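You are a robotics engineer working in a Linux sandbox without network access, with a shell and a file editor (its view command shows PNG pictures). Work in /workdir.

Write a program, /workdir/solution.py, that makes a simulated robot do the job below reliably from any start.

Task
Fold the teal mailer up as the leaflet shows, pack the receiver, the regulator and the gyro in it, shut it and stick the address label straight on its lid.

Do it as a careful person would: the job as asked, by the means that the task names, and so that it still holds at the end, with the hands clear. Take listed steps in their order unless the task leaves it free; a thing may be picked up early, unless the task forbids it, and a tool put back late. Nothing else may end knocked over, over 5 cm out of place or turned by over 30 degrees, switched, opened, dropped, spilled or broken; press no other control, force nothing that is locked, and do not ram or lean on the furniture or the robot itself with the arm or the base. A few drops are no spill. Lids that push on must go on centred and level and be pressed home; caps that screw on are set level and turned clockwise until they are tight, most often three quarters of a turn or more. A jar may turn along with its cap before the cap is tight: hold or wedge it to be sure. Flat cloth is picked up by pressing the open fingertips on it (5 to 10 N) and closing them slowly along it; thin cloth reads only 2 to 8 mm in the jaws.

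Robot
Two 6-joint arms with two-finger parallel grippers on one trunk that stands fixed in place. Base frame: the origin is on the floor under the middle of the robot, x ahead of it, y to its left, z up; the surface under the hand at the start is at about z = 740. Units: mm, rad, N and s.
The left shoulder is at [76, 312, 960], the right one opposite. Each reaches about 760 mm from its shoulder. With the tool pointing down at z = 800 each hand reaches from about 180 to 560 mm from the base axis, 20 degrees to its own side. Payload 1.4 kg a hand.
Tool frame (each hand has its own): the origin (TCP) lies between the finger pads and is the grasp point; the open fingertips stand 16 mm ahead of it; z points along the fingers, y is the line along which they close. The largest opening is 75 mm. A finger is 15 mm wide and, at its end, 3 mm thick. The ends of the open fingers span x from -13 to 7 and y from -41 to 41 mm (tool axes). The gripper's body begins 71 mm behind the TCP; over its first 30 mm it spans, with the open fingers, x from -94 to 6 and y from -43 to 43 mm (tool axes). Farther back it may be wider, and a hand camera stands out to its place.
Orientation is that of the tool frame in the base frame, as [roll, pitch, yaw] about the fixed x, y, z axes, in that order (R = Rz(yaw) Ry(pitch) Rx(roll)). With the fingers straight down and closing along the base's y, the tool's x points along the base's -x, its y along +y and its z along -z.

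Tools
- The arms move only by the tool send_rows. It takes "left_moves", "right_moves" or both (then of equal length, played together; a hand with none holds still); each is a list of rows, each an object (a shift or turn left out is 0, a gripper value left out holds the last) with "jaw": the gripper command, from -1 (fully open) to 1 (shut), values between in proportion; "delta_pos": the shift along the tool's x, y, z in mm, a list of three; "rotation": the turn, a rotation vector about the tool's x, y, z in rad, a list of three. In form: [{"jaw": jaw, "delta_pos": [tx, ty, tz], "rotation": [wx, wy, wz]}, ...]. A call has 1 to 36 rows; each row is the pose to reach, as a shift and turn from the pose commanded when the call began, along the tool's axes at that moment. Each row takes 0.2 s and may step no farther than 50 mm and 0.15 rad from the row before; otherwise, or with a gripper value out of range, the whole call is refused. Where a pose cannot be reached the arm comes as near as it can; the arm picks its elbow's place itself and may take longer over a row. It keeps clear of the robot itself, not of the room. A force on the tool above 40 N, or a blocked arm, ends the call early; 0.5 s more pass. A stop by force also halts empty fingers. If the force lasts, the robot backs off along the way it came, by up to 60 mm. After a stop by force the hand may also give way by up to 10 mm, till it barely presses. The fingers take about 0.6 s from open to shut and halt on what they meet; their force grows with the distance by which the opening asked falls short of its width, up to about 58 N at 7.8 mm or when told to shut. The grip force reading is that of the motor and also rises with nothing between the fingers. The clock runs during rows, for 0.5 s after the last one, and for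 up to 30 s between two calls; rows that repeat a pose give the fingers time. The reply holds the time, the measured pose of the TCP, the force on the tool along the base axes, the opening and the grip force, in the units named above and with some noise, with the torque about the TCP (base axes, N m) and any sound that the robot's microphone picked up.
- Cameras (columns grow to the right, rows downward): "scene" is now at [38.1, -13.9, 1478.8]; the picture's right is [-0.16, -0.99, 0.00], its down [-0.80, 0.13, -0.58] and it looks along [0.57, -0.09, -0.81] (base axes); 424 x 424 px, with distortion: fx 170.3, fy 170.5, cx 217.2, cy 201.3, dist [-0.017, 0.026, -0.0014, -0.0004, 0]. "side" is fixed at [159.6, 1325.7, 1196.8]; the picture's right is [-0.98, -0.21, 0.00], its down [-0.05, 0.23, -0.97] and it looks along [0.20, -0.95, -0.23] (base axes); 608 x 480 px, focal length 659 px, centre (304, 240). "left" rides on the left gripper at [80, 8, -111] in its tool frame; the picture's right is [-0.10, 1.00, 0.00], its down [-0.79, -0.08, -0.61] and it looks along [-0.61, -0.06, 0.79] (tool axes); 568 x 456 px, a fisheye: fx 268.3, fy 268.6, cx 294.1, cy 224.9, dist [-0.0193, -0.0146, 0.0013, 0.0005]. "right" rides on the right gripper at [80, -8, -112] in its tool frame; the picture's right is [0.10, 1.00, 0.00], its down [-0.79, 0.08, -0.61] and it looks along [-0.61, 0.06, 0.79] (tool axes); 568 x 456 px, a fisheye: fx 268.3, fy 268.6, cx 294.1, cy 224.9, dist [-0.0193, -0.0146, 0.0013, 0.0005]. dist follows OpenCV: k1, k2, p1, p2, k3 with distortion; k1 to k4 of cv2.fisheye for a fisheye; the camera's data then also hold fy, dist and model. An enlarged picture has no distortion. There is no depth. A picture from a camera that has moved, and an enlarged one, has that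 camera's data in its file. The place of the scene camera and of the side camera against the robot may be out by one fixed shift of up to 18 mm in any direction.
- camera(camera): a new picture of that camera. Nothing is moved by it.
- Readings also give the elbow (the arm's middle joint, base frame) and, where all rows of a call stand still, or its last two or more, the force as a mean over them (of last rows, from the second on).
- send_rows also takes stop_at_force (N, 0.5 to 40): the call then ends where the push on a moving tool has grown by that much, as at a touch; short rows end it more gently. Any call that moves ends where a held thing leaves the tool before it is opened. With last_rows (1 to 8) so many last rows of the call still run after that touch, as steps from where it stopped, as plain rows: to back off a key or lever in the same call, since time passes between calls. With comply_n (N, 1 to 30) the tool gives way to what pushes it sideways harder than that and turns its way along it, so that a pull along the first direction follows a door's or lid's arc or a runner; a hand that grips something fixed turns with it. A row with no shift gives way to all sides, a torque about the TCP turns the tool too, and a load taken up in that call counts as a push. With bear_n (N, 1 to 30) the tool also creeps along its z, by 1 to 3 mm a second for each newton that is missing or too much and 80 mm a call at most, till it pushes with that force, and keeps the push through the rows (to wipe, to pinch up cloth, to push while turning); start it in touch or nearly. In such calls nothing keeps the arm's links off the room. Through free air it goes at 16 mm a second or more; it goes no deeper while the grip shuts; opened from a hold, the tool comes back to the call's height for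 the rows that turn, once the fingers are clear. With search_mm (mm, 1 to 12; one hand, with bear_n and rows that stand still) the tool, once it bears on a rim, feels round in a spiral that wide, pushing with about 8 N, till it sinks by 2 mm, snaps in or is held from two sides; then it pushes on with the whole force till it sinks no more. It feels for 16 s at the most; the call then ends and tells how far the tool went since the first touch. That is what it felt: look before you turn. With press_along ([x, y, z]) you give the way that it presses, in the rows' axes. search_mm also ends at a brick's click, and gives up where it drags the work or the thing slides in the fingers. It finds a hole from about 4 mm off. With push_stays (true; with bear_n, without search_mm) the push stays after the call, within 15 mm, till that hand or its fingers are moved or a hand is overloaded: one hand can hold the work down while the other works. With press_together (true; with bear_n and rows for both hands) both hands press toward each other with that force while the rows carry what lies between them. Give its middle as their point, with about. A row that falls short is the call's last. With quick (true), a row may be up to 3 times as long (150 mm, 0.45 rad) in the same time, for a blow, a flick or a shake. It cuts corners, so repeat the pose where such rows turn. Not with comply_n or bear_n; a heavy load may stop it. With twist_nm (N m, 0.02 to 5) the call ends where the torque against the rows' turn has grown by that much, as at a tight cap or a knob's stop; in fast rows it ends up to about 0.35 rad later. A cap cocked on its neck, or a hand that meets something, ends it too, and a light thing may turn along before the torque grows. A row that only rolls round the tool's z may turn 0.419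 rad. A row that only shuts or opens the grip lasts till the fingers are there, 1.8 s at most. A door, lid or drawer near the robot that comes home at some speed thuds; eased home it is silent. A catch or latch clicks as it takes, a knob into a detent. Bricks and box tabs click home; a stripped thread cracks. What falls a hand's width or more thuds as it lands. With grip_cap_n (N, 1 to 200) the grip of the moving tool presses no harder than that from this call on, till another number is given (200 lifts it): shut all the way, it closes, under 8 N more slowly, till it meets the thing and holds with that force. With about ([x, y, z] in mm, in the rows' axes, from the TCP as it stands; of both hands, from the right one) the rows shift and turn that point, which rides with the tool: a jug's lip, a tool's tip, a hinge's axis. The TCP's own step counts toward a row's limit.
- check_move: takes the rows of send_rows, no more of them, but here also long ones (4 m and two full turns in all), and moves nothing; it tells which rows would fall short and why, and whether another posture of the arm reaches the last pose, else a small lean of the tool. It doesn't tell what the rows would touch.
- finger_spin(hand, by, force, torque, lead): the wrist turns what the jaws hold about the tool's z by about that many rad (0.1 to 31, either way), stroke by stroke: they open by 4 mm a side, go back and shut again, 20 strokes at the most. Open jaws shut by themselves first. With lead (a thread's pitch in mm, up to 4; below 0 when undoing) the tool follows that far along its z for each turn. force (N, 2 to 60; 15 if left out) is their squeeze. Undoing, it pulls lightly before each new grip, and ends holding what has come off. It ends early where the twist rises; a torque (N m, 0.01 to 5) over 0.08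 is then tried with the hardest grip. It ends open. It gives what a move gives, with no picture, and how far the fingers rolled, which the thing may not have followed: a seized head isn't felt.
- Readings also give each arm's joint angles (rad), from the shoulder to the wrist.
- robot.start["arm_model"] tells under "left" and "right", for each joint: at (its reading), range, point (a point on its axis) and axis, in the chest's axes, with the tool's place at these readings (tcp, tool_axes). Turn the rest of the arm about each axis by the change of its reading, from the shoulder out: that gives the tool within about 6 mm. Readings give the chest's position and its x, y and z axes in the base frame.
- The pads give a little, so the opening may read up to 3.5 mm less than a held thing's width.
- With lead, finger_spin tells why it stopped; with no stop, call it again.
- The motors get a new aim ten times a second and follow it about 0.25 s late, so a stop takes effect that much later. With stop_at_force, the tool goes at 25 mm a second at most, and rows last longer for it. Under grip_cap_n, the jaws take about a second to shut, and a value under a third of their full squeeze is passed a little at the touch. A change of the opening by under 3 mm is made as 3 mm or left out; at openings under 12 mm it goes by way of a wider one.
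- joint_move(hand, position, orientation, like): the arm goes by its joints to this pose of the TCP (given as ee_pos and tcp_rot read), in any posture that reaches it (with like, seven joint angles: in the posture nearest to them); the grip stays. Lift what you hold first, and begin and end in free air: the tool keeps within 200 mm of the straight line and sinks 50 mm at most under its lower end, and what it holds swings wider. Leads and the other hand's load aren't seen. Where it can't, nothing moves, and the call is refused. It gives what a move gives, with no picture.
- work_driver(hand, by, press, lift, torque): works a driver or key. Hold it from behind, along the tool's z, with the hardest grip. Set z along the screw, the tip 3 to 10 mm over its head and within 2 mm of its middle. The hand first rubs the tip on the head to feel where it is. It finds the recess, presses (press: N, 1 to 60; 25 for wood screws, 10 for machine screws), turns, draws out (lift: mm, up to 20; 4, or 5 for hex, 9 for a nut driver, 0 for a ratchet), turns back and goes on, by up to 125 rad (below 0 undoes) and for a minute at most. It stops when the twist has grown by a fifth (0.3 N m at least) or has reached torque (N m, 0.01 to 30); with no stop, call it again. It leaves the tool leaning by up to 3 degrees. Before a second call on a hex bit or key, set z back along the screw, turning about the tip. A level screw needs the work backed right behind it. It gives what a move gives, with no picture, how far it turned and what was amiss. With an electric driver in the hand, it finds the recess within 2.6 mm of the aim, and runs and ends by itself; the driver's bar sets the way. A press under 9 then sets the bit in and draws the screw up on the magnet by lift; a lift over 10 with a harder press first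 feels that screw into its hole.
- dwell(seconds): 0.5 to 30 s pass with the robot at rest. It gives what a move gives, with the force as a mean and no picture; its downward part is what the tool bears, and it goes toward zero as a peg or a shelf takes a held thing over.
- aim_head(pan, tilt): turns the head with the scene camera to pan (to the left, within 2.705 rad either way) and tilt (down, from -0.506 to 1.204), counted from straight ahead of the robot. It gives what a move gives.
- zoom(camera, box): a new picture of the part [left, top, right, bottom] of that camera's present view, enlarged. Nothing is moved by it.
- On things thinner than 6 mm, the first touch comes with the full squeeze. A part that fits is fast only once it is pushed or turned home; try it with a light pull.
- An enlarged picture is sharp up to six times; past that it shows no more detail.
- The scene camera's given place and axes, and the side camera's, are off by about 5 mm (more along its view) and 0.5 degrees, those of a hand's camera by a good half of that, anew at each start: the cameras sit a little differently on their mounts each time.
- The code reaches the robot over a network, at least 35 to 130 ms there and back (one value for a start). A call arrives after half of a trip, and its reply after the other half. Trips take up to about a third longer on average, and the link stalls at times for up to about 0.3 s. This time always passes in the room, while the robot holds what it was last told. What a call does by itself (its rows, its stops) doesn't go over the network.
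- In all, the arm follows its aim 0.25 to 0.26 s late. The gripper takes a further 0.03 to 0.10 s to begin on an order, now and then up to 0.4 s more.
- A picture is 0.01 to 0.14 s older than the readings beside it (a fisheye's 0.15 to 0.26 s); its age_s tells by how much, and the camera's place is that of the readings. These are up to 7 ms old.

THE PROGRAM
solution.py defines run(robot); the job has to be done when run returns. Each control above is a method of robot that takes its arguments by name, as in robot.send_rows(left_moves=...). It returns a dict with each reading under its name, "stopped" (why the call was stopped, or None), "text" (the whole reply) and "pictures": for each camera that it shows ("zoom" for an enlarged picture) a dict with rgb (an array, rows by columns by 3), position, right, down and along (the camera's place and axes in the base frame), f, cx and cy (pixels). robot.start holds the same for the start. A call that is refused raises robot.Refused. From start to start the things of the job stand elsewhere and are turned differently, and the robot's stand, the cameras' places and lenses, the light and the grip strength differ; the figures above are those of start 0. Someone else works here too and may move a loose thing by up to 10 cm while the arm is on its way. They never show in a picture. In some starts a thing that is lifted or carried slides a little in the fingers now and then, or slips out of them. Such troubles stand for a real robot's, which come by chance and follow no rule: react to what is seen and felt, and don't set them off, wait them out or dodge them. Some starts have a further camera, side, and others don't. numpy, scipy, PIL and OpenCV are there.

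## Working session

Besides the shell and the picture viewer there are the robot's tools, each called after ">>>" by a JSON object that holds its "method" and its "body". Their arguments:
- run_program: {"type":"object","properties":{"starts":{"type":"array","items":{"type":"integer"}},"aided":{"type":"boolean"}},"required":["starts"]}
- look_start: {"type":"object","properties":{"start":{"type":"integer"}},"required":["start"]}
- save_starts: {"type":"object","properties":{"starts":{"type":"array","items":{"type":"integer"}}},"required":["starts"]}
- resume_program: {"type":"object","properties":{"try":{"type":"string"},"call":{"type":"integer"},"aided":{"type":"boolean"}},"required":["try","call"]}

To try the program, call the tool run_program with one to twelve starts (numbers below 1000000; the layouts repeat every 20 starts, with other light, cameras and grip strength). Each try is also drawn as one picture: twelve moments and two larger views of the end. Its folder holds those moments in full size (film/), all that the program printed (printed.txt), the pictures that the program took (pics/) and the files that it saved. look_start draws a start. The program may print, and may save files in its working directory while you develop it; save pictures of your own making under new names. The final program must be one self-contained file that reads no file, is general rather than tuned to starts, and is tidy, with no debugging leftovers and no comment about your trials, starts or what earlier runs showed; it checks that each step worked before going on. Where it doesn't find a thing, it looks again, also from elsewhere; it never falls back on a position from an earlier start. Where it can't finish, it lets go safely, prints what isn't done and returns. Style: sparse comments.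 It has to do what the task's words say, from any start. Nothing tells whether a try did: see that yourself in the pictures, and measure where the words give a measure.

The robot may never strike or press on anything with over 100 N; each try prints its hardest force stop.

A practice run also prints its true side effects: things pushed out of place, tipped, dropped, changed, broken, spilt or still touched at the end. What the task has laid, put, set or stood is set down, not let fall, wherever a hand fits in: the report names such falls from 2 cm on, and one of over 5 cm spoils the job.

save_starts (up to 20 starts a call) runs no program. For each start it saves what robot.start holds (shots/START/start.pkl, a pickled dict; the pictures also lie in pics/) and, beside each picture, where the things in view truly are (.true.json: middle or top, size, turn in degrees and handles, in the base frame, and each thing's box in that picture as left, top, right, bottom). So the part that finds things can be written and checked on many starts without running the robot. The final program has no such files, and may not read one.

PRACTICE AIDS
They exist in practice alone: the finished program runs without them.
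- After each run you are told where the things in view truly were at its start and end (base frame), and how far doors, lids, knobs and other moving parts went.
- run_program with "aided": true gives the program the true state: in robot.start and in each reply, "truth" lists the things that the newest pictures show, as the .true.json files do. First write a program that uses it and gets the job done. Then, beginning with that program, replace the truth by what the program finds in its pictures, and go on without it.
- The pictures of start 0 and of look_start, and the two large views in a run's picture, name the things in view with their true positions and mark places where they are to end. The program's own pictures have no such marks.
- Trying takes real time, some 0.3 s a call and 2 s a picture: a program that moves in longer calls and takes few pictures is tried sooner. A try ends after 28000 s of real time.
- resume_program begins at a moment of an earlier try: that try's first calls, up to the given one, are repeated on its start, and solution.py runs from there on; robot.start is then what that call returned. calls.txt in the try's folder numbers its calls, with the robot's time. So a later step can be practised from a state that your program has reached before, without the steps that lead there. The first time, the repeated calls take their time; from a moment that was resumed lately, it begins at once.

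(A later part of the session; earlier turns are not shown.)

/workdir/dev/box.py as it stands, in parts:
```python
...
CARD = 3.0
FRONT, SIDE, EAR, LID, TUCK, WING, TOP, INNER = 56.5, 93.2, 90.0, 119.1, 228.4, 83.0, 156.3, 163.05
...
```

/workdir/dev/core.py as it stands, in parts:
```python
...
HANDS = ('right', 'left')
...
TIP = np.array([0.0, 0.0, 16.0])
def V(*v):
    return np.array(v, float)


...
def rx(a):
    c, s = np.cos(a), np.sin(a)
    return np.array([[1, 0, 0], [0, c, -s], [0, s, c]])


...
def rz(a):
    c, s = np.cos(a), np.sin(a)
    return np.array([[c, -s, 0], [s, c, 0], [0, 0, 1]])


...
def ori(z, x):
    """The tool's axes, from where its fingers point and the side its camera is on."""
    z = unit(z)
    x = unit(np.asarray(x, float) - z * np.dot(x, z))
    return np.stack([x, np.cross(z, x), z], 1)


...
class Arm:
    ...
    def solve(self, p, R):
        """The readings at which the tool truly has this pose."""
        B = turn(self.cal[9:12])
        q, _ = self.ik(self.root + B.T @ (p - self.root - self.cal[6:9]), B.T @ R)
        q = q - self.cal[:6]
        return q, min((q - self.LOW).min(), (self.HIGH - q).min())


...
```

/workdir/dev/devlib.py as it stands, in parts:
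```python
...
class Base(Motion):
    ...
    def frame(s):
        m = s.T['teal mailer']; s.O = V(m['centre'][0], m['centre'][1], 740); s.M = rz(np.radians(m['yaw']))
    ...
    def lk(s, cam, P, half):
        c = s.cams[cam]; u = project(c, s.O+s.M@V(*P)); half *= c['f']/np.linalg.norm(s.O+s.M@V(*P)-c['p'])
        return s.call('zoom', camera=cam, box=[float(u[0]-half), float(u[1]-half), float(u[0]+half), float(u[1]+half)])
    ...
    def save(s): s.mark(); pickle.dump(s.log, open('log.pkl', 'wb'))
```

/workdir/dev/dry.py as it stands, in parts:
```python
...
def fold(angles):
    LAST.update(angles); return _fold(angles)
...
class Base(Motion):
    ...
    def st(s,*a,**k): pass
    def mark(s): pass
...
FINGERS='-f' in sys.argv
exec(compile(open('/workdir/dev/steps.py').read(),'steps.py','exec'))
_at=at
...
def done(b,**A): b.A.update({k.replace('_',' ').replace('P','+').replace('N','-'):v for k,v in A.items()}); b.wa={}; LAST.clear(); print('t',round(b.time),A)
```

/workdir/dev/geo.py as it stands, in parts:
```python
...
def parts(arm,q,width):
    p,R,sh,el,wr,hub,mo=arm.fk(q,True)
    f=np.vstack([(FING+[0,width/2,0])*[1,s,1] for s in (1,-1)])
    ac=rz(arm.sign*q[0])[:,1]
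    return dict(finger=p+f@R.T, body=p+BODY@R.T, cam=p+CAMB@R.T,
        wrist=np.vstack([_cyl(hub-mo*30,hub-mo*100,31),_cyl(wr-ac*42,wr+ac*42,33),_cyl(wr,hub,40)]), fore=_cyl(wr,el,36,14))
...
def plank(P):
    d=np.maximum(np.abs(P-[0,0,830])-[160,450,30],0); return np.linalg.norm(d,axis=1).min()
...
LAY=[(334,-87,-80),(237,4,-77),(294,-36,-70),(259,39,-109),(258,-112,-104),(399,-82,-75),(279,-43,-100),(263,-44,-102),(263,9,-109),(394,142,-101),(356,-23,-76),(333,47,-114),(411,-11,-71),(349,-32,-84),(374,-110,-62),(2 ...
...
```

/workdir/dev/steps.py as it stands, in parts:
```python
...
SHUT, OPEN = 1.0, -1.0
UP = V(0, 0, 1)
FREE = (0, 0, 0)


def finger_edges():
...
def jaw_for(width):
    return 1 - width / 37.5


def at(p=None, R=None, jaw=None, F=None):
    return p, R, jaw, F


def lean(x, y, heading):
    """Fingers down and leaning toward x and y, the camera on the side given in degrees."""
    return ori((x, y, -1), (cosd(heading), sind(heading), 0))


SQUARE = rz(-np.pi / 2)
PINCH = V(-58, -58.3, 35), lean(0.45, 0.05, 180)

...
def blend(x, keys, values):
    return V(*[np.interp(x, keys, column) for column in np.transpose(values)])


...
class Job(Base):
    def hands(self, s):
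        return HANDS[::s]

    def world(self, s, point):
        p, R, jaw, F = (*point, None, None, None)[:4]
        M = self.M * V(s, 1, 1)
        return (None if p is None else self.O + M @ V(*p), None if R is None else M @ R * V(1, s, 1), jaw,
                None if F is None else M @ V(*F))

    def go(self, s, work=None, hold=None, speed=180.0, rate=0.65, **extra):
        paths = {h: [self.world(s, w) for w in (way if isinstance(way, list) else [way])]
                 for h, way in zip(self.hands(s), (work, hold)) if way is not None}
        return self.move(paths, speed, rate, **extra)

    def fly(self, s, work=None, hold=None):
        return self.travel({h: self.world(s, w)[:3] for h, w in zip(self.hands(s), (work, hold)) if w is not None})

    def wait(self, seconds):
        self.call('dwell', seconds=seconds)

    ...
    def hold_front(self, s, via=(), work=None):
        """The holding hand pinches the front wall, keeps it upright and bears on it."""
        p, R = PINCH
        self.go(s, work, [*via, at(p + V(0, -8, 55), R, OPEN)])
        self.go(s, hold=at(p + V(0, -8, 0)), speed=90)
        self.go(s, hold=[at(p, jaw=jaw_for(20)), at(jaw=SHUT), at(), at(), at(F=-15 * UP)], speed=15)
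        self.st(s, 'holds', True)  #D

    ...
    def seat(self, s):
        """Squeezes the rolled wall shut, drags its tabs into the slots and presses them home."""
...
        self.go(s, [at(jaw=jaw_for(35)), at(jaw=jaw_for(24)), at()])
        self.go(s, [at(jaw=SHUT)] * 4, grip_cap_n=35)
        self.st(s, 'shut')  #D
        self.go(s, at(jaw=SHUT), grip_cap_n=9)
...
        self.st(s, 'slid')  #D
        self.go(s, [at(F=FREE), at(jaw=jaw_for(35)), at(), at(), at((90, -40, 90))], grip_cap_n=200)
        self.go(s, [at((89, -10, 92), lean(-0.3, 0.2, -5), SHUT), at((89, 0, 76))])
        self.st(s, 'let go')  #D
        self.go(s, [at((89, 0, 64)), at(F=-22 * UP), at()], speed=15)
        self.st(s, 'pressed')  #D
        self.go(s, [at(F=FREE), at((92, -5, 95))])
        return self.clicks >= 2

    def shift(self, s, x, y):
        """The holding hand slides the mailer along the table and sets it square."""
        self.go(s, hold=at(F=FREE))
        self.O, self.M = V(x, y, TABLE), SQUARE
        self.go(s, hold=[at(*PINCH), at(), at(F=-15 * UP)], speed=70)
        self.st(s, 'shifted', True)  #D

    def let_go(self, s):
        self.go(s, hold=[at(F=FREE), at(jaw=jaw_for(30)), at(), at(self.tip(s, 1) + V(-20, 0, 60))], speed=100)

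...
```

>>> {"method": "resume_program", "body": {"try": "060_start18", "call": 124, "aided": true}}

```text
start 18: the program ran to its end; ended at 350 s after 21 calls; force stops 0; side effects: ml box front is still touched; picture: runs/061_start18/film.png
truly, at the start (base frame, mm): teal mailer middle [311.0, -14.0, 741.0], turned -72.0 degrees; receiver middle [422.0, 374.0, 752.0], turned -10.0 degrees; teal mailer inside top [315.0, -13.0, 743.0], turned -72.0 degrees; regulator middle [412.0, 300.0, 753.0], turned -3.0 degrees; gyro middle [432.0, 449.0, 752.0], turned -1.0 degrees; address label middle [358.0, -368.0, 815.0], turned -70.0 degrees; teal mailer front wall middle [227.0, -40.0, 741.0], turned to 0.0 degrees (shut 90.0, open 0.0); sunscreen middle [265.0, 585.0, 781.0], turned -100.0 degrees; teal mailer right front ear middle [263.0, -150.0, 741.0], turned to -0.0 degrees (shut 90.0, open 0.0); teal mailer right outer wall middle [349.0, -133.0, 741.0], turned to -0.0 degrees (shut 90.0, open 0.0); teal mailer right wall top middle [359.0, -166.0, 741.0], turned to 0.0 degrees (shut 90.0, open 0.0); teal mailer back wall middle [395.0, 13.0, 741.0], turned to -0.0 degrees (shut 90.0, open 0.0); teal mailer left front ear middle [194.0, 69.0, 741.0], turned to -0.0 degrees (shut 90.0, open 0.0); teal mailer right back ear middle [428.0, -97.0, 741.0], turned to 0.0 degrees (shut 90.0, open 0.0); teal mailer left outer wall middle [273.0, 105.0, 741.0], turned to -0.0 degrees (shut 90.0, open 0.0); teal mailer right inner wall middle [370.0, -199.0, 741.0], turned to 0.0 degrees (shut 90.0, open 0.0)
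truly, at the end (base frame, mm): teal mailer middle [397.0, 62.0, 742.0], turned -89.0 degrees; receiver middle [422.0, 374.0, 752.0], turned -10.0 degrees; teal mailer inside top [401.0, 62.0, 744.0], turned -89.0 degrees; regulator middle [412.0, 300.0, 753.0], turned -3.0 degrees; gyro middle [432.0, 449.0, 752.0], turned -1.0 degrees; address label middle [358.0, -368.0, 815.0], turned -70.0 degrees; teal mailer left inner wall middle [395.0, 149.0, 774.0], turned to 86.3 degrees (shut 90.0, open 0.0); teal mailer left wall top middle [395.0, 153.0, 805.0], turned to 93.0 degrees (shut 90.0, open 0.0); teal mailer front wall middle [339.0, 62.0, 773.0], turned to 88.8 degrees (shut 90.0, open 0.0); teal mailer left outer wall middle [395.0, 156.0, 774.0], turned to 89.6 degrees (shut 90.0, open 0.0); teal mailer back wall middle [453.0, 63.0, 775.0], turned to 89.1 degrees (shut 90.0, open 0.0); teal mailer left lid wing middle [453.0, 168.0, 862.0], turned to -0.4 degrees (shut 90.0, open 0.0); teal mailer right lid wing middle [457.0, -42.0, 862.0], turned to -3.4 degrees (shut 90.0, open 0.0); teal mailer lid middle [454.0, 63.0, 861.0], turned to -1.1 degrees (shut 90.0, open 0.0); teal mailer right wall top middle [397.0, -28.0, 806.0], turned to 80.6 degrees (shut 90.0, open 0.0); teal mailer right front ear middle [365.0, -28.0, 773.0], turned to 89.5 degrees (shut 90.0, open 0.0)
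truly, parts that move: teal mailer front wall turns from 90 (shut) to 0 (open) degrees: 0 at the start, 0 to 90 on the way, 88.8 at the end; teal mailer right front ear turns from 90 (shut) to 0 (open) degrees: -0 at the start, -0 to 98.1 on the way, 89.5 at the end; teal mailer right outer wall turns from 90 (shut) to 0 (open) degrees: -0 at the start, -0.1 to 90.5 on the way, 89.6 at the end; teal mailer right wall top turns from 90 (shut) to 0 (open) degrees: 0 at the start, -0.3 to 98.2 on the way, 80.6 at the end; teal mailer back wall turns from 90 (shut) to 0 (open) degrees: -0 at the start, -0 to 90.2 on the way, 89.1 at the end; teal mailer left front ear turns from 90 (shut) to 0 (open) degrees: -0 at the start, -0 to -0 on the way, -0 at the end; teal mailer right back ear turns from 90 (shut) to 0 (open) degrees: 0 at the start, 0 to 95.2 on the way, 89.5 at the end; teal mailer left outer wall turns from 90 (shut) to 0 (open) degrees: -0 at the start, -0 to 89.6 on the way, 89.6 at the end
[127] pried  r 174,0,52 d -9,0,8 F 6,0,5 w40 box 0,1,2 1 Ri=42 Li=86 Lt=93 F=88 Lo=90 Rt=13 Rfe=98 Rbe=95 Rw=-3
[128] free  r 203,0,64 d 0,0,-1 F -2,1,-1 w40 box 0,1,2 1 Li=86 Lt=93 F=88 Lo=90 Ri=16 Rw=-3 Rfe=98 Rbe=95
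[130] under  r 219,-3,2 d -9,-1,3 F 3,-1,1 box 0,1,2 1 Ri=15 Li=86 Lt=93 F=88 Lo=90 B=88 Rfe=98
[131] half  r 169,-2,80 d 1,-2,-3 F 2,-1,-2 box -1,1,2 1 Ri=37 Li=86 Lt=93 F=88 Lo=90 Rt=12 Ro=26 Rw=-3 Rfe=98 Rbe=95
[132] raised  r 82,-2,88 d 3,-2,-3 F 3,-2,1 box -1,1,2 1 Ri=26 Rt=7 Li=86 Lt=93 F=88 Lo=90 Ro=90 Rfe=98 Rw=-3 Rbe=95
MARK 132
[134] rolled  r 98,-12,28 d -2,6,6 F -1,0,3 w66 box -1,1,2 1 Rfe=89 Ro=89 Rt=98 Ri=51 Rbe=89 Li=86 Lt=93 F=88 Lo=90 Rw=-3
[137] shut  r 85,-11,27 d 5,1,1 F 2,-1,3 w20 box -1,1,2 1 Rfe=89 Ri=69 Ro=89 Rt=94 Rbe=89 Li=86 Lt=93 F=88 Lo=90 Rw=-3
[139] slid  r 85,-14,23 d 5,4,-4 F 0,-3,20 w20 box -1,1,1 1 Rfe=89 Ri=70 Ro=89 Rt=93 Rbe=89 Li=86 Lt=93 F=88 Lo=90 Rw=-3
[141] let go  r 90,-1,75 d -1,1,1 F -1,-1,0 box 0,1,2 1 Rt=79 Ri=100 Ro=90 Rfe=90 Li=86 Lt=93 F=88 Lo=90 Rbe=90 Rw=-3
[142]  ! heard: click, click
[142] pressed  r 93,-8,58 d -4,8,6 F -1,0,24 box 0,1,1 1 Rt=81 Ri=99 Ro=90 Rfe=90 Rbe=90 Li=86 Lt=93 F=88 Lo=90 Rw=-3
[145] look  r 190,-39,151 d 0,-1,-1 F -2,2,-1 box 0,1,2 1 t1 Li=86 Lt=93 F=89 Lo=90 B=89 Rw=-3 Rt=81 Rfe=90
MARK 145
MARK 145
```

```bash
cd /workdir; ls pics | head -50; ls shots/18 shots/18/pics
```

```text
a.png
b.png
shots/18:
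pics
start.pkl

shots/18/pics:
000_left.json
000_left.png
000_left.true.json
000_right.json
000_right.png
000_right.true.json
000_scene.json
000_scene.png
000_scene.true.json
000_side.json
000_side.png
000_side.true.json
```

```bash
cd /workdir; python3 - <<'E'
s=open('dev/steps.py').read()
s=s.replace('''        self.go(s, at((90, -10, 28), lean(-0.05, 0.58, -90), F=-2 * UP), at(F=-15 * UP), speed=40)
        self.go(s, [at(jaw=jaw_for(35)), at(jaw=jaw_for(24)), at()])
        self.go(s, [at(jaw=SHUT)] * 4, grip_cap_n=35)
        self.st(s, 'shut')  #D
        self.go(s, at(jaw=SHUT), grip_cap_n=9)
        self.go(s, [at(F=-14 * UP), at((90, -10, 19))] + [at()] * 3, speed=12)
        self.st(s, 'slid')  #D
''','''        self.go(s, at((90, -10, 20), lean(-0.05, 0.58, -90), F=FREE), at(F=-15 * UP), speed=40)
        self.go(s, at(jaw=jaw_for(35)))
        for squeeze in range(5):
            self.go(s, [at(jaw=jaw_for(24))] * 2 + [at(jaw=SHUT)] * 3)
            self.st(s, 'shut')  #D
            if self.width(self.hands(s)[0]) < 12.5:
                break
        if self.clicks < 2:
            self.go(s, at(jaw=SHUT), grip_cap_n=9)
            self.go(s, [at(F=-14 * UP), at((90, -10, 13))] + [at()] * 3, speed=12)
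            self.st(s, 'slid')  #D
''')
s=s.replace("[at((89, -10, 92), lean(-0.3, 0.2, -5), SHUT), at((89, 0, 76))]","[at((86, -15, 90), lean(-0.1, 0.45, -60), SHUT), at((86, -8, 78))]").replace("at((89, 0, 64)), at(F=-22","at((86, -6, 66)), at(F=-22").replace("at((92, -5, 95))])\n        return","at((92, -20, 95))])\n        return")
s+='''
    def fold_tuck(self):
        """Pinches the tuck flap from the side and rolls it forward."""
        def grip(t, out=0, jaw=None):
            Q, c = fold({'back': BACK, 'tuck': t})['tuck']
            R = Q @ rz(np.radians(np.interp(t, (0, 100), (20, -10)))) @ ori((-1, 0, 0), (0, -1, 0))
            return at(Q @ V(58, TUCK + 27, CARD / 2) + c - out * R[:, 2], R, jaw)
        self.go(1, [at((230, -10, 190), lean(-1.2, 0.3, 0)), grip(0, 60, OPEN)])
        self.go(1, [grip(0), at(jaw=SHUT), at(), at()], speed=90, grip_cap_n=20)
        self.st(1, 'pinch')  #D
        self.go(1, [grip(t) for t in range(15, 106, 15)])
        self.wait(2)
        self.st(1, 'over')  #D
        self.go(1, [grip(80), grip(60), at(jaw=jaw_for(30)), at(), grip(60, 70)], grip_cap_n=200)
        self.st(1, 'free')  #D

    def fold_wing(self, s):
        """The nearer finger sweeps the wing round; the other backs the lid as they close."""
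        R = lean(-2.2, 0, 0)

        def push(w, force=0, width=75):
            Q, t = fold({'back': BACK, 'lid': np.interp(w, (0, 20, 80, 110), (0, 10, 10, 0)), 'wing+': w})['wing+']
            tip = Q @ V(np.interp(w, (20, 80), (126, 120)), 176, 0) + t + V(0, np.interp(w, (0, 70, 100), (6, 3, 0)), 0)
            return at(tip + V(0, width / 2, 0), R, jaw_for(width), force * Q[:, 2])
        start = push(-22)[0]
        self.go(s, [at(start + V(60, 0, 20), R, OPEN), at(start)])
        self.go(s, [push(w, np.interp(w, (0, 130), (1.5, 3))) for w in range(0, 136, 15)], speed=70)
        self.st(s, 'swept')  #D
        self.go(s, [at((48, 52, 118), jaw=jaw_for(24), F=FREE), at(jaw=SHUT), at()], speed=60, grip_cap_n=8)
        self.wait(3)
        self.st(s, 'over')  #D
        self.go(s, [at(jaw=jaw_for(40)), push(130), push(105), push(85), at(push(85)[0] + V(70, 0, 20))], speed=100, grip_cap_n=200)
        self.st(s, 'free')  #D

    def shut_lid(self):
        """One finger on the tuck flap and one on the lid bring both in."""
        def cradle(l, t, tilt, force, gap=0):
            F = fold({'back': BACK, 'lid': l, 'tuck': t})
            near = F['tuck'][0] @ V(20, TUCK + 35, 0) + F['tuck'][1]
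            R, n = lean(-0.25, np.tan(np.radians(tilt)), 0), F['lid'][0][:, 2]
            span = R[:, 1] * np.sign(R[1, 1])
            width = min(gap + (F['lid'][0] @ V(0, TUCK, 0) + F['lid'][1] - near) @ n / (span @ n), 75)
            return at(near + span * width / 2, R, jaw_for(width), V(*force))
        start = cradle(0, 45, 0, FREE, 40)
        self.go(1, [at(start[0] + V(90, 0, 40), start[1], OPEN), at(start[0] + V(0, 0, 25)), start])
        self.go(1, [cradle(0, t, 0, (0, 0.5, -f), 15) for t, f in ((60, 1), (80, 3), (95, 4))], speed=40)
        self.st(1, 'tuck')  #D
        self.mark()  #D
        for l in (8, 20, 35, 50, 60, 67):
            self.go(1, cradle(l, 108, l * 0.25, blend(l, (8, 35, 67), [(0, 0, -4), (0, -0.3, -3), (0, 0.3, -2.5)])), speed=40)
            self.st(1, l)  #D
        self.mark()  #D
        self.go(1, [at((20, -40, 92), lean(-0.25, 0.1, 0), OPEN, -2 * UP), at((20, -62, 64))], speed=30)
        self.st(1, 'down')  #D
        for f in (6, 12):
            self.go(1, at(F=-f * UP))
            self.st(1, f)  #D
        self.wait(3)
        self.go(1, [at(F=FREE), at((20, -62, 130))], speed=40)
        self.st(1, 'free')  #D
'''
s=s.replace("FREE = (0, 0, 0)\n","FREE = (0, 0, 0)\nBACK = 88\n")
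open('dev/steps.py','w').write(s)
E
cat > dev/d2.py <<'E'
from dry import *
b=Job(LAY[18]); G=frame(float(sys.argv[1]),float(sys.argv[2]),-90); b.feeder=340; b.verbose=False
b.O,b.M=G; done(b,front=88,back=88,back_earN=90,front_earN=90,outerN=90,topN=90,innerN=90,back_earP=90,front_earP=90,outerP=90,topP=90,innerP=90)
b.fly(1,at((190,-40,150),lean(-.5,0,0),SHUT),at((-170,-40,150),lean(.5,0,180),SHUT)); b.hold_front(1); b.verbose=True
b.fold_tuck(); done(b,tuck=58); b.fold_wing(1); done(b,wingP=92)
b.let_go(1); b.go(-1,at((190,-40,150))); b.go(1,at((190,-40,150),lean(-.5,0,0))); b.hold_front(-1); b.fold_wing(-1); done(b,wingN=92); b.let_go(-1); b.go(1,at((190,-40,170))); b.shut_lid()
E
cd dev; python3 d2.py 400 60 -f; ls ../runs/00[2-9]*/pics/*zoom.png | head -20
```

```text
t 0 {'front': 88, 'back': 88, 'back_earN': 90, 'front_earN': 90, 'outerN': 90, 'topN': 90, 'innerN': 90, 'back_earP': 90, 'front_earP': 90, 'outerP': 90, 'topP': 90, 'innerP': 90}
  fold_tuck:337 l finger:front=-0
  fold_tuck:338 l finger:front=-0 r finger:tuck=-1
  fold_tuck:340 r m=-1j6 r finger:tuck=-1 l finger:front=-0 l wrist:tuck=0 r finger:wing+=1 r body:wing+=1
  fold_tuck:343 r m=3j4 r finger:tuck=-1 l finger:front=-0 l wrist:tuck=6
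t 25 {'tuck': 58}
  fold_wing:355 r m=12j5 l finger:front=-0 l wrist:tuck=5 r finger:wing+=-1
  fold_wing:356 r finger:wing+=-1 l finger:front=-0 l wrist:tuck=5
  fold_wing:358 r finger:wing+=-1 r finger:tuck=-1 r finger:lid=-0 l finger:front=-0 l wrist:tuck=5
  fold_wing:361 r finger:wing+=-1 r finger:tuck=0 l finger:front=-0 l wrist:tuck=5
t 38 {'wingP': 92}
  let_go:317 l finger:front=-0 l wrist:tuck=5
  hold_front:213 r finger:front=-0
  fold_wing:355 l m=-5j4 l elbow=33 r finger:front=-0 l finger:wing-=-1
  fold_wing:356 r finger:front=-0 l m=17j6 l finger:wing-=-1
  fold_wing:358 r finger:front=-0 l finger:lid=-0 l finger:wing-=-1 l finger:tuck=-0
  fold_wing:361 r finger:front=-0 l m=6j6 l finger:wing-=-1 l finger:tuck=0
t 64 {'wingN': 92}
  let_go:317 r finger:front=-0
  shut_lid:374 r m=-13j4 r elbow=-3
  shut_lid:375 r m=-5j4 r elbow=-3 r finger:tuck=-0
  shut_lid:379 r m=11j4 r elbow=20 r finger:lid=0 r finger:tuck=0
  shut_lid:379 r finger:lid=0 r finger:tuck=0
  shut_lid:379 r finger:lid=1 r finger:tuck=1
  shut_lid:379 r finger:lid=0 r finger:tuck=1
  shut_lid:379 r finger:lid=-0 r finger:tuck=1
  shut_lid:379 r finger:lid=-0 r finger:tuck=1
  shut_lid:382 r finger:lid=-1
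  shut_lid:385 r finger:lid=-1
  shut_lid:385 r finger:lid=-1
  shut_lid:388 r finger:lid=-1
../runs/002_start0/pics/002_zoom.png
../runs/002_start0/pics/003_zoom.png
../runs/002_start0/pics/004_zoom.png
../runs/002_start0/pics/005_zoom.png
../runs/002_start0/pics/006_zoom.png
../runs/002_start0/pics/007_zoom.png
../runs/004_start7/pics/002_zoom.png
../runs/004_start7/pics/003_zoom.png
../runs/004_start7/pics/004_zoom.png
../runs/004_start7/pics/005_zoom.png
../runs/004_start7/pics/006_zoom.png
../runs/004_start7/pics/012_zoom.png
../runs/004_start7/pics/015_zoom.png
../runs/004_start7/pics/018_zoom.png
../runs/004_start7/pics/021_zoom.png
../runs/005_start0/pics/035_zoom.png
../runs/006_start0/pics/016_zoom.png
../runs/006_start0/pics/025_zoom.png
../runs/006_start0/pics/037_zoom.png
../runs/006_start0/pics/051_zoom.png
```

```bash
cd /workdir; python3 - <<'E'
s=open('dev/steps.py').read()
s=s.replace("lean(-0.25, np.tan(np.radians(tilt)), 0), F['lid']","rx(np.radians(tilt)) @ lean(np.interp(l, (20, 67), (-1.0, -0.5)), 0, 0), F['lid']")
s=s.replace("near = F['tuck'][0] @ V(20, TUCK + 35, 0)","near = F['tuck'][0] @ V(30, TUCK + 35, 0)")
s=s.replace("lean(-0.25, 0.1, 0), OPEN","lean(-0.4, 0.1, 0), OPEN")
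s=s.replace("PINCH = V(-58, -58.3, 35), lean(0.45, 0.05, 180)","PINCH = V(-54, -58.3, 37), lean(0.62, 0.05, 180)")
s=s.replace("(0, 100), (20, -10))","(0, 100), (20, 5))")
open('dev/steps.py','w').write(s)
E
cd dev; for p in "400 0" "360 0" "330 0"; do echo == $p; python3 d2.py $p | grep -v '^t'; done; ../mont 2 3 500 2-7
```

```text
== 400 0
  fold_tuck:337 r m=16j6
  fold_tuck:340 r m=-12j4 l wrist:tuck=7
  fold_tuck:343 r m=1j4
  fold_wing:355 r m=13j5
  fold_wing:355 l m=16j4
  shut_lid:374 r m=17j4
== 360 0
  fold_tuck:337 r m=14j6
  fold_tuck:340 r m=-20j4
  fold_tuck:343 r m=-6j4
  fold_wing:355 r m=13j5
== 330 0
  fold_tuck:337 r m=12j6
  fold_tuck:340 r m=-26j4
  fold_tuck:343 r m=-12j4
  fold_wing:355 r m=13j5
  fold_wing:355 l m=17j6
  shut_lid:385 r plank=22
(1500, 1000) 6
```

View /workdir/pics/a.png

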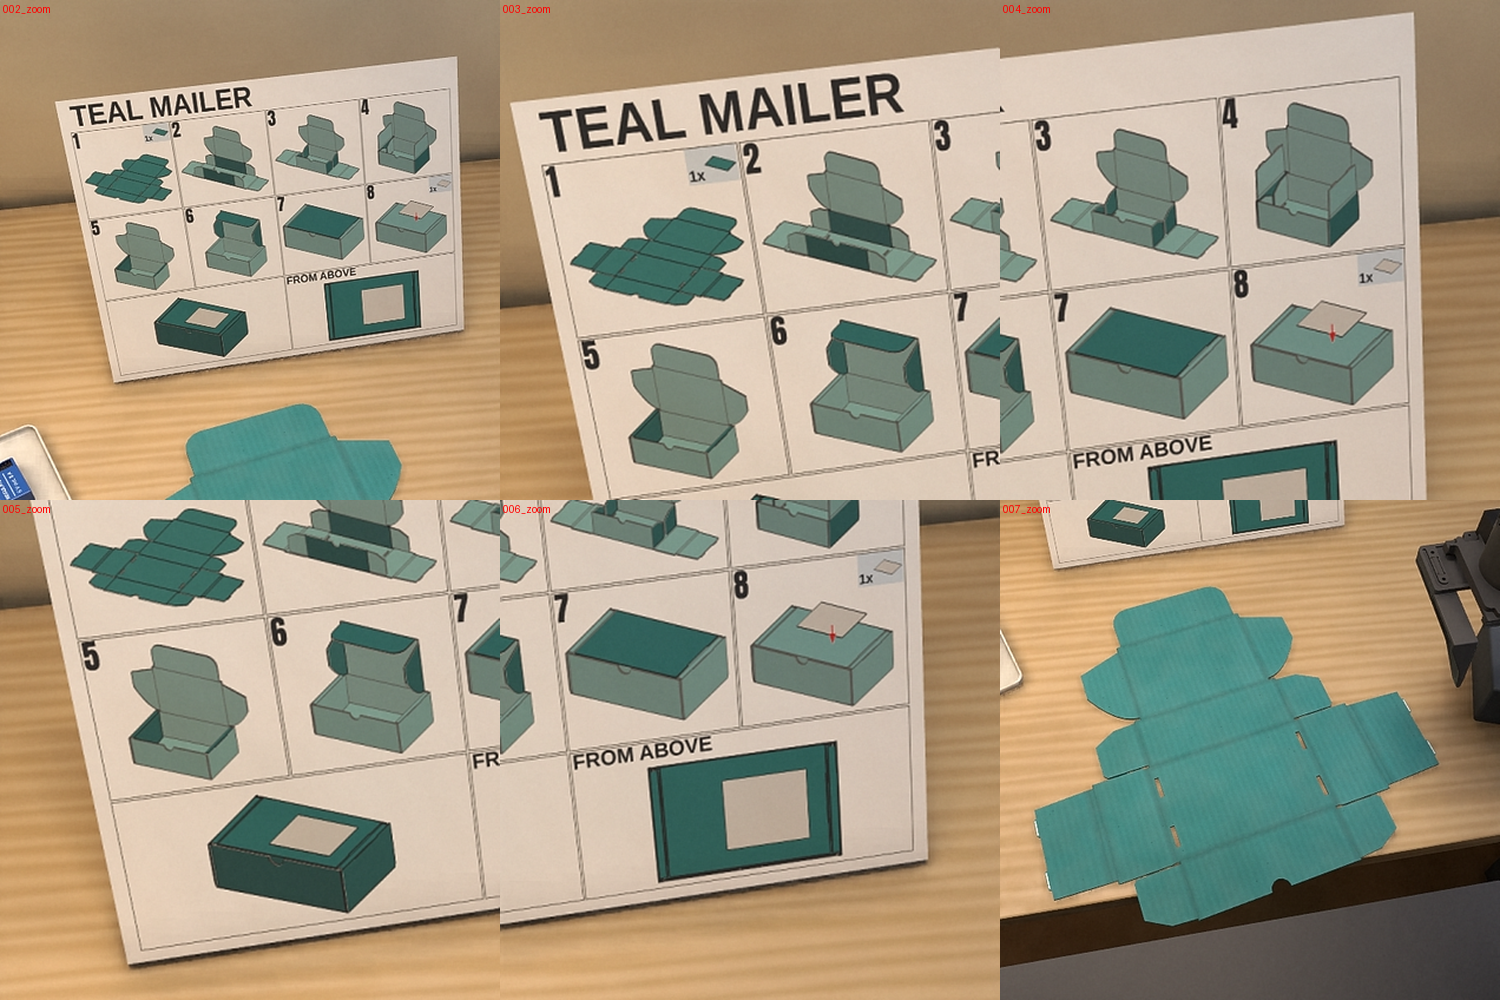

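```bash
cd /workdir/dev; cat > /tmp/t.py <<'E'
import sys,pickle; sys.path.insert(0,'/workdir/dev')
from dry import *
b=Job(LAY[18])
for s in (1,-1):
 for X,Y in ((400,60),(400,0),(360,0)):
  b.O,b.M=frame(X,Y,-90); h=HANDS[::s][0]; a=b.arm[h]; ho=b.arm[HANDS[::s][1]]
  p,R=b.world(s,PINCH)[:2]; H=parts(ho,ho.solve(p-R@TIP,R)[0],3); HT=cKDTree(np.vstack(list(H.values())))
  for d in (0,15,30,45,60):
    o=[]
    for t in (0,25,50,75,100):
        Q,c=fold({'back':88,'lid':-5,'tuck':t})['tuck']; R=Q@rz(np.radians(d))@ori((-1,0,0),(0,-1,0))
        p,R=b.world(s,(Q@V(58,TUCK+27,1.5)+c,R))[:2]; q,m=a.solve(p-R@TIP,R); P=parts(a,q,3)
        o.append(f"{np.degrees(m):4.0f}j{np.minimum(q-a.LOW,a.HIGH-q).argmin()+1} g{HT.query(np.vstack(list(P.values())))[0].min():3.0f} p{plank(np.vstack(list(P.values()))):3.0f}")
    print(s,X,Y,d,' | '.join(o))
E
python3 /tmp/t.py
```

```text
1 400 60 0   14j5 g122 p231 |   15j5 g116 p207 |   16j5 g107 p177 |   10j4 g 98 p149 |    3j4 g 95 p134
1 400 60 15   20j5 g121 p280 |   26j5 g115 p254 |   32j5 g106 p191 |   20j4 g 97 p130 |   -5j4 g 93 p 89
1 400 60 30   32j5 g120 p282 |   42j5 g114 p270 |   47j3 g105 p206 |   27j4 g 93 p121 |  -10j4 g 84 p 54
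1 400 60 45   24j4 g117 p267 |   58j5 g 99 p272 |   52j3 g 95 p221 |   33j3 g 70 p122 |  -12j4 g 54 p 30
1 400 60 60   -4j4 g 94 p227 |   49j4 g 70 p273 |   58j6 g 66 p221 |   39j3 g 43 p129 |   -9j4 g 25 p 18
1 400 0 0    6j5 g120 p231 |    7j5 g113 p210 |    7j5 g107 p179 |    7j4 g 98 p151 |    0j4 g 95 p136
1 400 0 15   15j5 g118 p287 |   20j5 g112 p263 |   24j5 g106 p200 |   21j4 g 97 p134 |  -10j4 g 93 p 90
1 400 0 30   29j5 g117 p287 |   36j5 g110 p270 |   42j3 g105 p211 |   26j4 g 93 p122 |  -17j4 g 84 p 52
1 400 0 45   21j4 g115 p278 |   53j5 g 90 p272 |   45j3 g 81 p221 |   25j3 g 70 p121 |  -20j4 g 54 p 27
1 400 0 60    4j4 g 94 p259 |   50j4 g 61 p273 |   51j3 g 51 p221 |   29j3 g 43 p127 |  -18j4 g 25 p 15
1 360 0 0    7j5 g119 p203 |    8j5 g112 p176 |    8j5 g107 p145 |    1j4 g 98 p116 |   -7j4 g 95 p 98
1 360 0 15   16j5 g118 p250 |   21j5 g111 p232 |   25j5 g106 p172 |   16j4 g 97 p105 |  -18j4 g 93 p 53
1 360 0 30   30j5 g117 p260 |   37j5 g109 p233 |   33j3 g103 p189 |   18j3 g 93 p103 |  -25j4 g 84 p 21
1 360 0 45   29j4 g114 p274 |   55j5 g 87 p236 |   37j3 g 76 p192 |   17j3 g 70 p108 |  -28j4 g 54 p  7
1 360 0 60   15j4 g 95 p281 |   53j4 g 57 p239 |   44j3 g 46 p192 |   22j3 g 43 p112 |  -25j4 g 25 p  5
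-1 400 60 0  -57j4 g119 p231 |  -50j4 g112 p245 |  -42j4 g107 p227 |  -35j4 g 98 p193 |  -30j4 g 95 p193
-1 400 60 15   13j5 g118 p284 |   14j5 g111 p270 |   15j5 g106 p216 |   16j5 g 97 p145 |  -13j4 g 93 p 94
-1 400 60 30   22j4 g117 p285 |   31j5 g108 p270 |   34j5 g101 p218 |   23j3 g 93 p128 |  -21j4 g 84 p 54
-1 400 60 45   14j4 g114 p283 |   45j6 g 85 p272 |   41j3 g 72 p221 |   19j3 g 70 p122 |  -27j4 g 54 p 26
-1 400 60 60    5j4 g 96 p274 |   48j4 g 55 p273 |   44j3 g 43 p221 |   20j3 g 43 p125 |  -27j4 g 25 p 12
-1 400 0 0    6j5 g119 p230 |    7j5 g113 p210 |    7j5 g107 p179 |    7j4 g 98 p151 |    0j4 g 95 p136
-1 400 0 15   15j5 g118 p287 |   20j5 g112 p263 |   24j5 g106 p200 |   21j4 g 97 p134 |  -10j4 g 93 p 90
-1 400 0 30   29j5 g117 p287 |   36j5 g110 p270 |   42j3 g105 p211 |   26j4 g 93 p122 |  -17j4 g 84 p 52
-1 400 0 45   21j4 g115 p278 |   53j5 g 89 p272 |   45j3 g 81 p221 |   25j3 g 70 p121 |  -20j4 g 54 p 27
-1 400 0 60    4j4 g 94 p259 |   50j4 g 61 p273 |   51j3 g 52 p221 |   29j3 g 43 p127 |  -18j4 g 25 p 15
-1 360 0 0    7j5 g119 p203 |    8j5 g112 p176 |    8j5 g107 p145 |    1j4 g 98 p116 |   -7j4 g 95 p 97
-1 360 0 15   16j5 g118 p250 |   21j5 g111 p232 |   25j5 g106 p172 |   16j4 g 97 p105 |  -18j4 g 93 p 53
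-1 360 0 30   30j5 g117 p260 |   37j5 g108 p233 |   33j3 g103 p189 |   18j3 g 93 p103 |  -25j4 g 84 p 21
-1 360 0 45   29j4 g115 p274 |   55j5 g 87 p236 |   37j3 g 76 p192 |   17j3 g 70 p108 |  -28j4 g 54 p  7
-1 360 0 60   15j4 g 95 p281 |   53j4 g 57 p239 |   44j3 g 46 p192 |   22j3 g 43 p113 |  -25j4 g 25 p  5
```

```bash
cd /workdir; python3 - <<'E'
s=open('dev/steps.py').read()
s=s.replace("fold({'back': BACK, 'tuck': t})['tuck']","fold({'back': BACK, 'lid': -t / 16, 'tuck': t})['tuck']")
s=s.replace("np.radians(np.interp(t, (0, 100), (20, 5)))","np.radians(30)")
s=s.replace("[grip(t) for t in range(15, 106, 15)]","[grip(t) for t in range(14, 85, 14)]")
s=s.replace("[grip(80), grip(60), at(jaw=jaw_for(30)), at(), grip(60, 70)]","[grip(62), grip(44), at(jaw=jaw_for(30)), at(), grip(44, 70)]")
s=s.replace("R = lean(-2.2, 0, 0)","R = lean(-1.8, 0, 0)").replace("at((48, 52, 118)","at((50, 52, 110)").replace("(126, 120)), 176, 0)","(126, 120)), np.interp(w, (90, 135), (172, 166)), 0)")
s=s.replace("start = cradle(0, 45, 0","start = cradle(0, 30, 0").replace("((60, 1), (80, 3), (95, 4))","((45, 1), (60, 2.5), (80, 3.5), (95, 4))")
open('dev/steps.py','w').write(s)
E
sed -i 's/tuck=58/tuck=42/' dev/d2.py; cd dev; for p in "400 0" "370 20"; do echo == $p; python3 d2.py $p -f| grep -v '^t' | sed 's/. finger:front=-0//'; done
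```

```text
== 400 0
  fold_tuck:337 r m=16j6 l finger:front=-1
  fold_tuck:338 l finger:front=-1 r finger:tuck=-1
  fold_tuck:340 r m=10j4 r finger:tuck=-1 l finger:front=-1
  fold_tuck:343 r finger:tuck=-1 l finger:front=-1
  fold_wing:355 l finger:front=-1 l wrist:tuck=7 r finger:wing+=-1
  fold_wing:356 r finger:wing+=-1 l finger:front=-1 l wrist:tuck=5 r finger:tuck=1
  fold_wing:358 r finger:wing+=-1 r finger:tuck=-1 r finger:lid=-0 r body:tuck=6 l finger:front=-1 l wrist:tuck=7
  fold_wing:361 r finger:wing+=-0 r finger:tuck=-0 r body:tuck=6 l finger:front=-1 l wrist:tuck=5
  let_go:317 l finger:front=-1 l wrist:tuck=7
  hold_front:213 r finger:front=-1 r wrist:tuck=6
  fold_wing:355 r finger:front=-1 r wrist:tuck=6 l finger:wing-=-1
  fold_wing:356 r finger:front=-1 r wrist:tuck=5 l finger:wing-=-1 l finger:tuck=1
  fold_wing:358 r finger:front=-1 r wrist:tuck=6 l finger:wing-=-1 l finger:lid=-0 l finger:tuck=-1 l body:tuck=6
  fold_wing:361 r finger:front=-1 r wrist:tuck=5 l finger:wing-=-0 l finger:tuck=-0 l body:tuck=6
  let_go:317 r finger:front=-1 r wrist:tuck=6
  shut_lid:374 r m=15j4 r finger:tuck=-0
  shut_lid:375 r finger:tuck=-1
  shut_lid:379 r finger:tuck=-1 r finger:lid=0
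  shut_lid:379 r finger:tuck=-0 r finger:lid=-0
  shut_lid:379 r finger:tuck=-0 r finger:lid=1
  shut_lid:379 r finger:tuck=-0 r finger:lid=-0
  shut_lid:379 r finger:tuck=0 r finger:lid=0
  shut_lid:379 r finger:tuck=0 r finger:lid=1
  shut_lid:382 r finger:lid=-0
  shut_lid:385 r finger:lid=-0
  shut_lid:385 r finger:lid=-0
  shut_lid:388 r finger:lid=-0
== 370 20
  fold_tuck:337 l finger:front=-1
  fold_tuck:338 l finger:front=-1 r finger:tuck=-1
  fold_tuck:340 r m=7j4 r finger:tuck=-1 l finger:front=-1
  fold_tuck:343 r finger:tuck=-1 l finger:front=-1
  fold_wing:355 l finger:front=-1 l wrist:tuck=7 r finger:wing+=-1
  fold_wing:356 r finger:wing+=-1 l finger:front=-1 l wrist:tuck=5 r finger:tuck=1
  fold_wing:358 r finger:lid=-0 r finger:wing+=-1 r finger:tuck=-1 r body:tuck=6 l finger:front=-1 l wrist:tuck=7
  fold_wing:361 r finger:wing+=-0 r finger:tuck=-0 r body:tuck=6 l finger:front=-1 l wrist:tuck=5
  let_go:317 l finger:front=-1 l wrist:tuck=7
  hold_front:213 r finger:front=-1
  fold_wing:355 l m=17j6 r finger:front=-1 l finger:wing-=-1
  fold_wing:356 r finger:front=-1 l finger:wing-=-1 r wrist:tuck=8 l finger:tuck=1
  fold_wing:358 r finger:front=-1 l finger:lid=-0 l finger:tuck=-1 l finger:wing-=-1 l body:tuck=6
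  fold_wing:361 r finger:front=-1 l finger:tuck=-0 l finger:wing-=-0 l body:tuck=6 r wrist:tuck=9
  let_go:317 r finger:front=-1
  shut_lid:374 r finger:tuck=-0
  shut_lid:375 r finger:tuck=-1
  shut_lid:379 r finger:lid=0 r finger:tuck=-1
  shut_lid:379 r finger:lid=-0 r finger:tuck=-0
  shut_lid:379 r finger:lid=1 r finger:tuck=-0
  shut_lid:379 r finger:lid=-0 r finger:tuck=-0
  shut_lid:379 r finger:lid=0 r finger:tuck=0
  shut_lid:379 r finger:lid=1 r finger:tuck=0
  shut_lid:382 r finger:lid=-0
  shut_lid:385 r finger:lid=-0
  shut_lid:385 r finger:lid=-0
  shut_lid:388 r finger:lid=-0
```

```bash
cd /workdir; sed -i 's/PINCH = V(-54, -58.3, 37), lean(0.62, 0.05, 180)/PINCH = V(-52, -58.3, 39), lean(0.7, 0.05, 180)/' dev/steps.py; (cd dev; python3 d2.py 400 20 | grep -v '^t')
cat > dev/e.py <<'E'
def run(robot):
    b = Job(robot)
    def look(P, half):
        b.lk('scene', P, half); b.st(1, 'look'); b.frame(); b.mark()
    b.let_go(1); b.hold_front(1); b.shift(1, 400, 20); look((0,0,100), 150)
    b.fold_tuck(); b.go(1, at((220,-20,170))); look((0,0,100), 150)
    b.fold_wing(1); look((0,0,100), 150)
    b.let_go(1); b.go(1, at((200,-40,150), lean(-.7,0,0)), at((-200,-40,150))); b.hold_front(-1); b.fold_wing(-1); b.let_go(-1); b.go(1, at((200,-40,170))); look((0,0,100), 150)
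    b.save()
E
./mk dev/e.py 61 145
```

```text
  fold_tuck:340 r m=11j4
  fold_wing:355 l wrist:tuck=7
  fold_wing:356 l wrist:tuck=6
  fold_wing:358 r body:tuck=6 l wrist:tuck=7
  fold_wing:361 r body:tuck=6 l wrist:tuck=6
  let_go:317 l wrist:tuck=7
  fold_wing:355 l m=14j4
  fold_wing:358 l body:tuck=6
  fold_wing:361 l body:tuck=6
  shut_lid:374 r m=17j4
```

>>> {"method": "resume_program", "body": {"try": "061_start18", "call": 145, "aided": true}}

```text
start 18: the program ran to its end; ended at 435 s after 33 calls; force stops 0; side effects: none; picture: runs/062_start18/film.png
truly, at the start (base frame, mm): teal mailer middle [311.0, -14.0, 741.0], turned -72.0 degrees; receiver middle [422.0, 374.0, 752.0], turned -10.0 degrees; teal mailer inside top [315.0, -13.0, 743.0], turned -72.0 degrees; regulator middle [412.0, 300.0, 753.0], turned -3.0 degrees; gyro middle [432.0, 449.0, 752.0], turned -1.0 degrees; address label middle [358.0, -368.0, 815.0], turned -70.0 degrees; teal mailer front wall middle [227.0, -40.0, 741.0], turned to 0.0 degrees (shut 90.0, open 0.0); sunscreen middle [265.0, 585.0, 781.0], turned -100.0 degrees; teal mailer right front ear middle [263.0, -150.0, 741.0], turned to -0.0 degrees (shut 90.0, open 0.0); teal mailer right outer wall middle [349.0, -133.0, 741.0], turned to -0.0 degrees (shut 90.0, open 0.0); teal mailer right wall top middle [359.0, -166.0, 741.0], turned to 0.0 degrees (shut 90.0, open 0.0); teal mailer back wall middle [395.0, 13.0, 741.0], turned to -0.0 degrees (shut 90.0, open 0.0); teal mailer left front ear middle [194.0, 69.0, 741.0], turned to -0.0 degrees (shut 90.0, open 0.0); teal mailer right back ear middle [428.0, -97.0, 741.0], turned to 0.0 degrees (shut 90.0, open 0.0); teal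 mailer left outer wall middle [273.0, 105.0, 741.0], turned to -0.0 degrees (shut 90.0, open 0.0); teal mailer right inner wall middle [370.0, -199.0, 741.0], turned to 0.0 degrees (shut 90.0, open 0.0)
truly, at the end (base frame, mm): teal mailer middle [388.0, 20.0, 741.0], turned -91.0 degrees; receiver middle [422.0, 374.0, 752.0], turned -10.0 degrees; teal mailer inside top [392.0, 20.0, 743.0], turned -91.0 degrees; regulator middle [412.0, 300.0, 753.0], turned -3.0 degrees; gyro middle [432.0, 449.0, 752.0], turned -1.0 degrees; address label middle [358.0, -368.0, 815.0], turned -70.0 degrees; teal mailer left lid wing middle [440.0, 125.0, 860.0], turned to 5.2 degrees (shut 90.0, open 0.0); teal mailer left wall top middle [389.0, 110.0, 804.0], turned to 92.7 degrees (shut 90.0, open 0.0); teal mailer left outer wall middle [389.0, 114.0, 773.0], turned to 89.6 degrees (shut 90.0, open 0.0); teal mailer right lid wing middle [430.0, -84.0, 859.0], turned to 22.6 degrees (shut 90.0, open 0.0); teal mailer left inner wall middle [389.0, 107.0, 773.0], turned to 86.7 degrees (shut 90.0, open 0.0); teal mailer lid middle [441.0, 19.0, 859.0], turned to 2.2 degrees (shut 90.0, open 0.0); teal mailer right wall top middle [387.0, -70.0, 805.0], turned to 81.0 degrees (shut 90.0, open 0.0); teal mailer tuck flap middle [418.0, 20.0, 934.0], turned to 40.7 degrees (shut 90.0, open 0.0); teal mailer right outer wall middle [387.0, -73.0, 773.0], turned to 89.6 degrees (shut 90.0, open 0.0); teal mailer right inner wall middle [387.0, -66.0, 775.0], turned to 98.3 degrees (shut 90.0, open 0.0)
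truly, parts that move: teal mailer front wall turns from 90 (shut) to 0 (open) degrees: 0 at the start, 0 to 91.2 on the way, 90.3 at the end; teal mailer right front ear turns from 90 (shut) to 0 (open) degrees: -0 at the start, -0 to 98.1 on the way, 89.6 at the end; teal mailer right outer wall turns from 90 (shut) to 0 (open) degrees: -0 at the start, -0.1 to 90.5 on the way, 89.6 at the end; teal mailer right wall top turns from 90 (shut) to 0 (open) degrees: 0 at the start, -0.3 to 98.2 on the way, 81 at the end; teal mailer back wall turns from 90 (shut) to 0 (open) degrees: -0 at the start, -0 to 91.2 on the way, 91 at the end; teal mailer left front ear turns from 90 (shut) to 0 (open) degrees: -0 at the start, -0 to -0 on the way, -0 at the end; teal mailer right back ear turns from 90 (shut) to 0 (open) degrees: 0 at the start, 0 to 95.2 on the way, 89.5 at the end; teal mailer left outer wall turns from 90 (shut) to 0 (open) degrees: -0 at the start, -0 to 89.6 on the way, 89.6 at the end
[149] holds  r 190,-44,150 d -1,-1,0 F 0,1,-1 l -52,-62,37 d 0,3,2 F 2,0,17 w3 box 0,-1,4 0 t2 F=89 Lt=93 Li=86 Lo=90 B=89 Rw=-3 Rt=81 Rfe=90
[151] shifted  r 149,-43,150 d -1,-1,0 F -1,1,0 l -53,-62,37 d 1,3,2 F 1,0,18 w3 box -3,0,3 1 t2 F=89 Lt=93 Li=86 Lo=90 Rw=-3 Rt=81 B=89 Rfe=90
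[152] look  r 149,-43,150 d -1,-1,0 F -1,1,0 box -3,0,3 1 t2 F=89 Lt=93 Li=86 Lo=90 Rw=-3 Rt=81 B=89 Rfe=90
MARK 152
[154] pinch  r 59,62,196 d -1,1,4 F 0,-1,0 w3 box 0,0,3 0 t2 F=89 Lt=93 Li=86 Lo=90 Rw=-3 L=-4 B=89 Rfe=90
[156] over  r 59,44,179 d -1,2,0 F 1,0,1 w3 box 0,0,2 0 F=88 Lt=93 Li=86 Lo=90 Rw=-3 T=79 L=-2 Rt=81 B=89
[157] free  r 118,29,222 d 0,-1,-1 F -2,2,-1 w30 box 0,0,3 0 t1 F=89 Lt=93 Li=86 Lo=90 Rw=-3 B=89 T=42 Rfe=90
[159] look  r 221,-20,167 d -1,0,3 F 0,0,1 w30 box 0,0,3 0 t1 F=89 Lt=93 Li=86 Lo=90 B=89 Rfe=90 Ri=99 Rt=81
MARK 159
[161] swept  r 60,89,116 d -3,-18,-4 F 2,-1,0 w75 box -2,1,6 1 t4 Rw=23 F=91 Lt=93 Li=86 Lo=90 L=8 Rbe=90 Rt=81 B=91 Ri=99
[163] over  r 54,60,112 d -4,-8,-2 F 0,1,0 box -1,0,5 0 t4 Rw=26 F=91 Lt=93 Li=86 Lo=90 L=3 Rt=81 Rbe=90 Ri=98 Ro=90
[164] free  r 158,56,134 d -1,-1,-1 F 0,1,0 w75 box 4,-6,4 -3 t3 F=90 Lt=93 Li=86 Lo=90 Rw=23 B=91 Rt=81 Rbe=90 L=2
[165] look  r 158,56,134 d -1,-1,-1 F 0,1,0 w75 box 4,-6,4 -3 t3 F=90 Lt=93 Li=86 Lo=90 Rw=23 B=91 Rt=81 Rbe=90 L=2
MARK 165
[170] holds  l 200,-39,153 d 0,-1,-3 F 0,-2,0 w30 r -55,-62,35 d 3,4,4 F 1,0,18 w3 box -1,-1,4 0 t3 Rfe=90 Rt=81 Ri=98 F=90 Ro=90 Rbe=90 Rw=23 B=91
[172] swept  l 55,90,123 d 3,-19,-11 F 0,-2,0 w75 box -1,-2,6 0 t4 Rfe=90 Ri=98 Rt=81 Ro=90 F=91 Lw=12 L=7 Rbe=90 Lt=93 B=91
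[174] over  l 52,60,112 d -2,-8,-2 F 0,2,0 box -2,-4,6 1 t4 Rfe=90 Lw=12 Ri=98 Rt=81 Ro=90 F=91 L=6 Lt=93 Rbe=90 B=91
[175] free  l 157,56,134 d 1,-1,-2 F -1,-2,0 w75 box -4,-7,5 3 t4 Rfe=90 Ri=98 Rt=81 F=90 Ro=90 Lw=5 Rbe=90 Rw=23 Lt=93 B=91
[178] look  r 201,-40,169 d -1,0,1 F -2,0,-1 w30 box -1,-6,1 1 Lw=5 Lt=93 Lo=90 Rw=23 Li=87 L=2 Rt=81 T=41 Rfe=90 Ro=90
MARK 178
MARK 178
```

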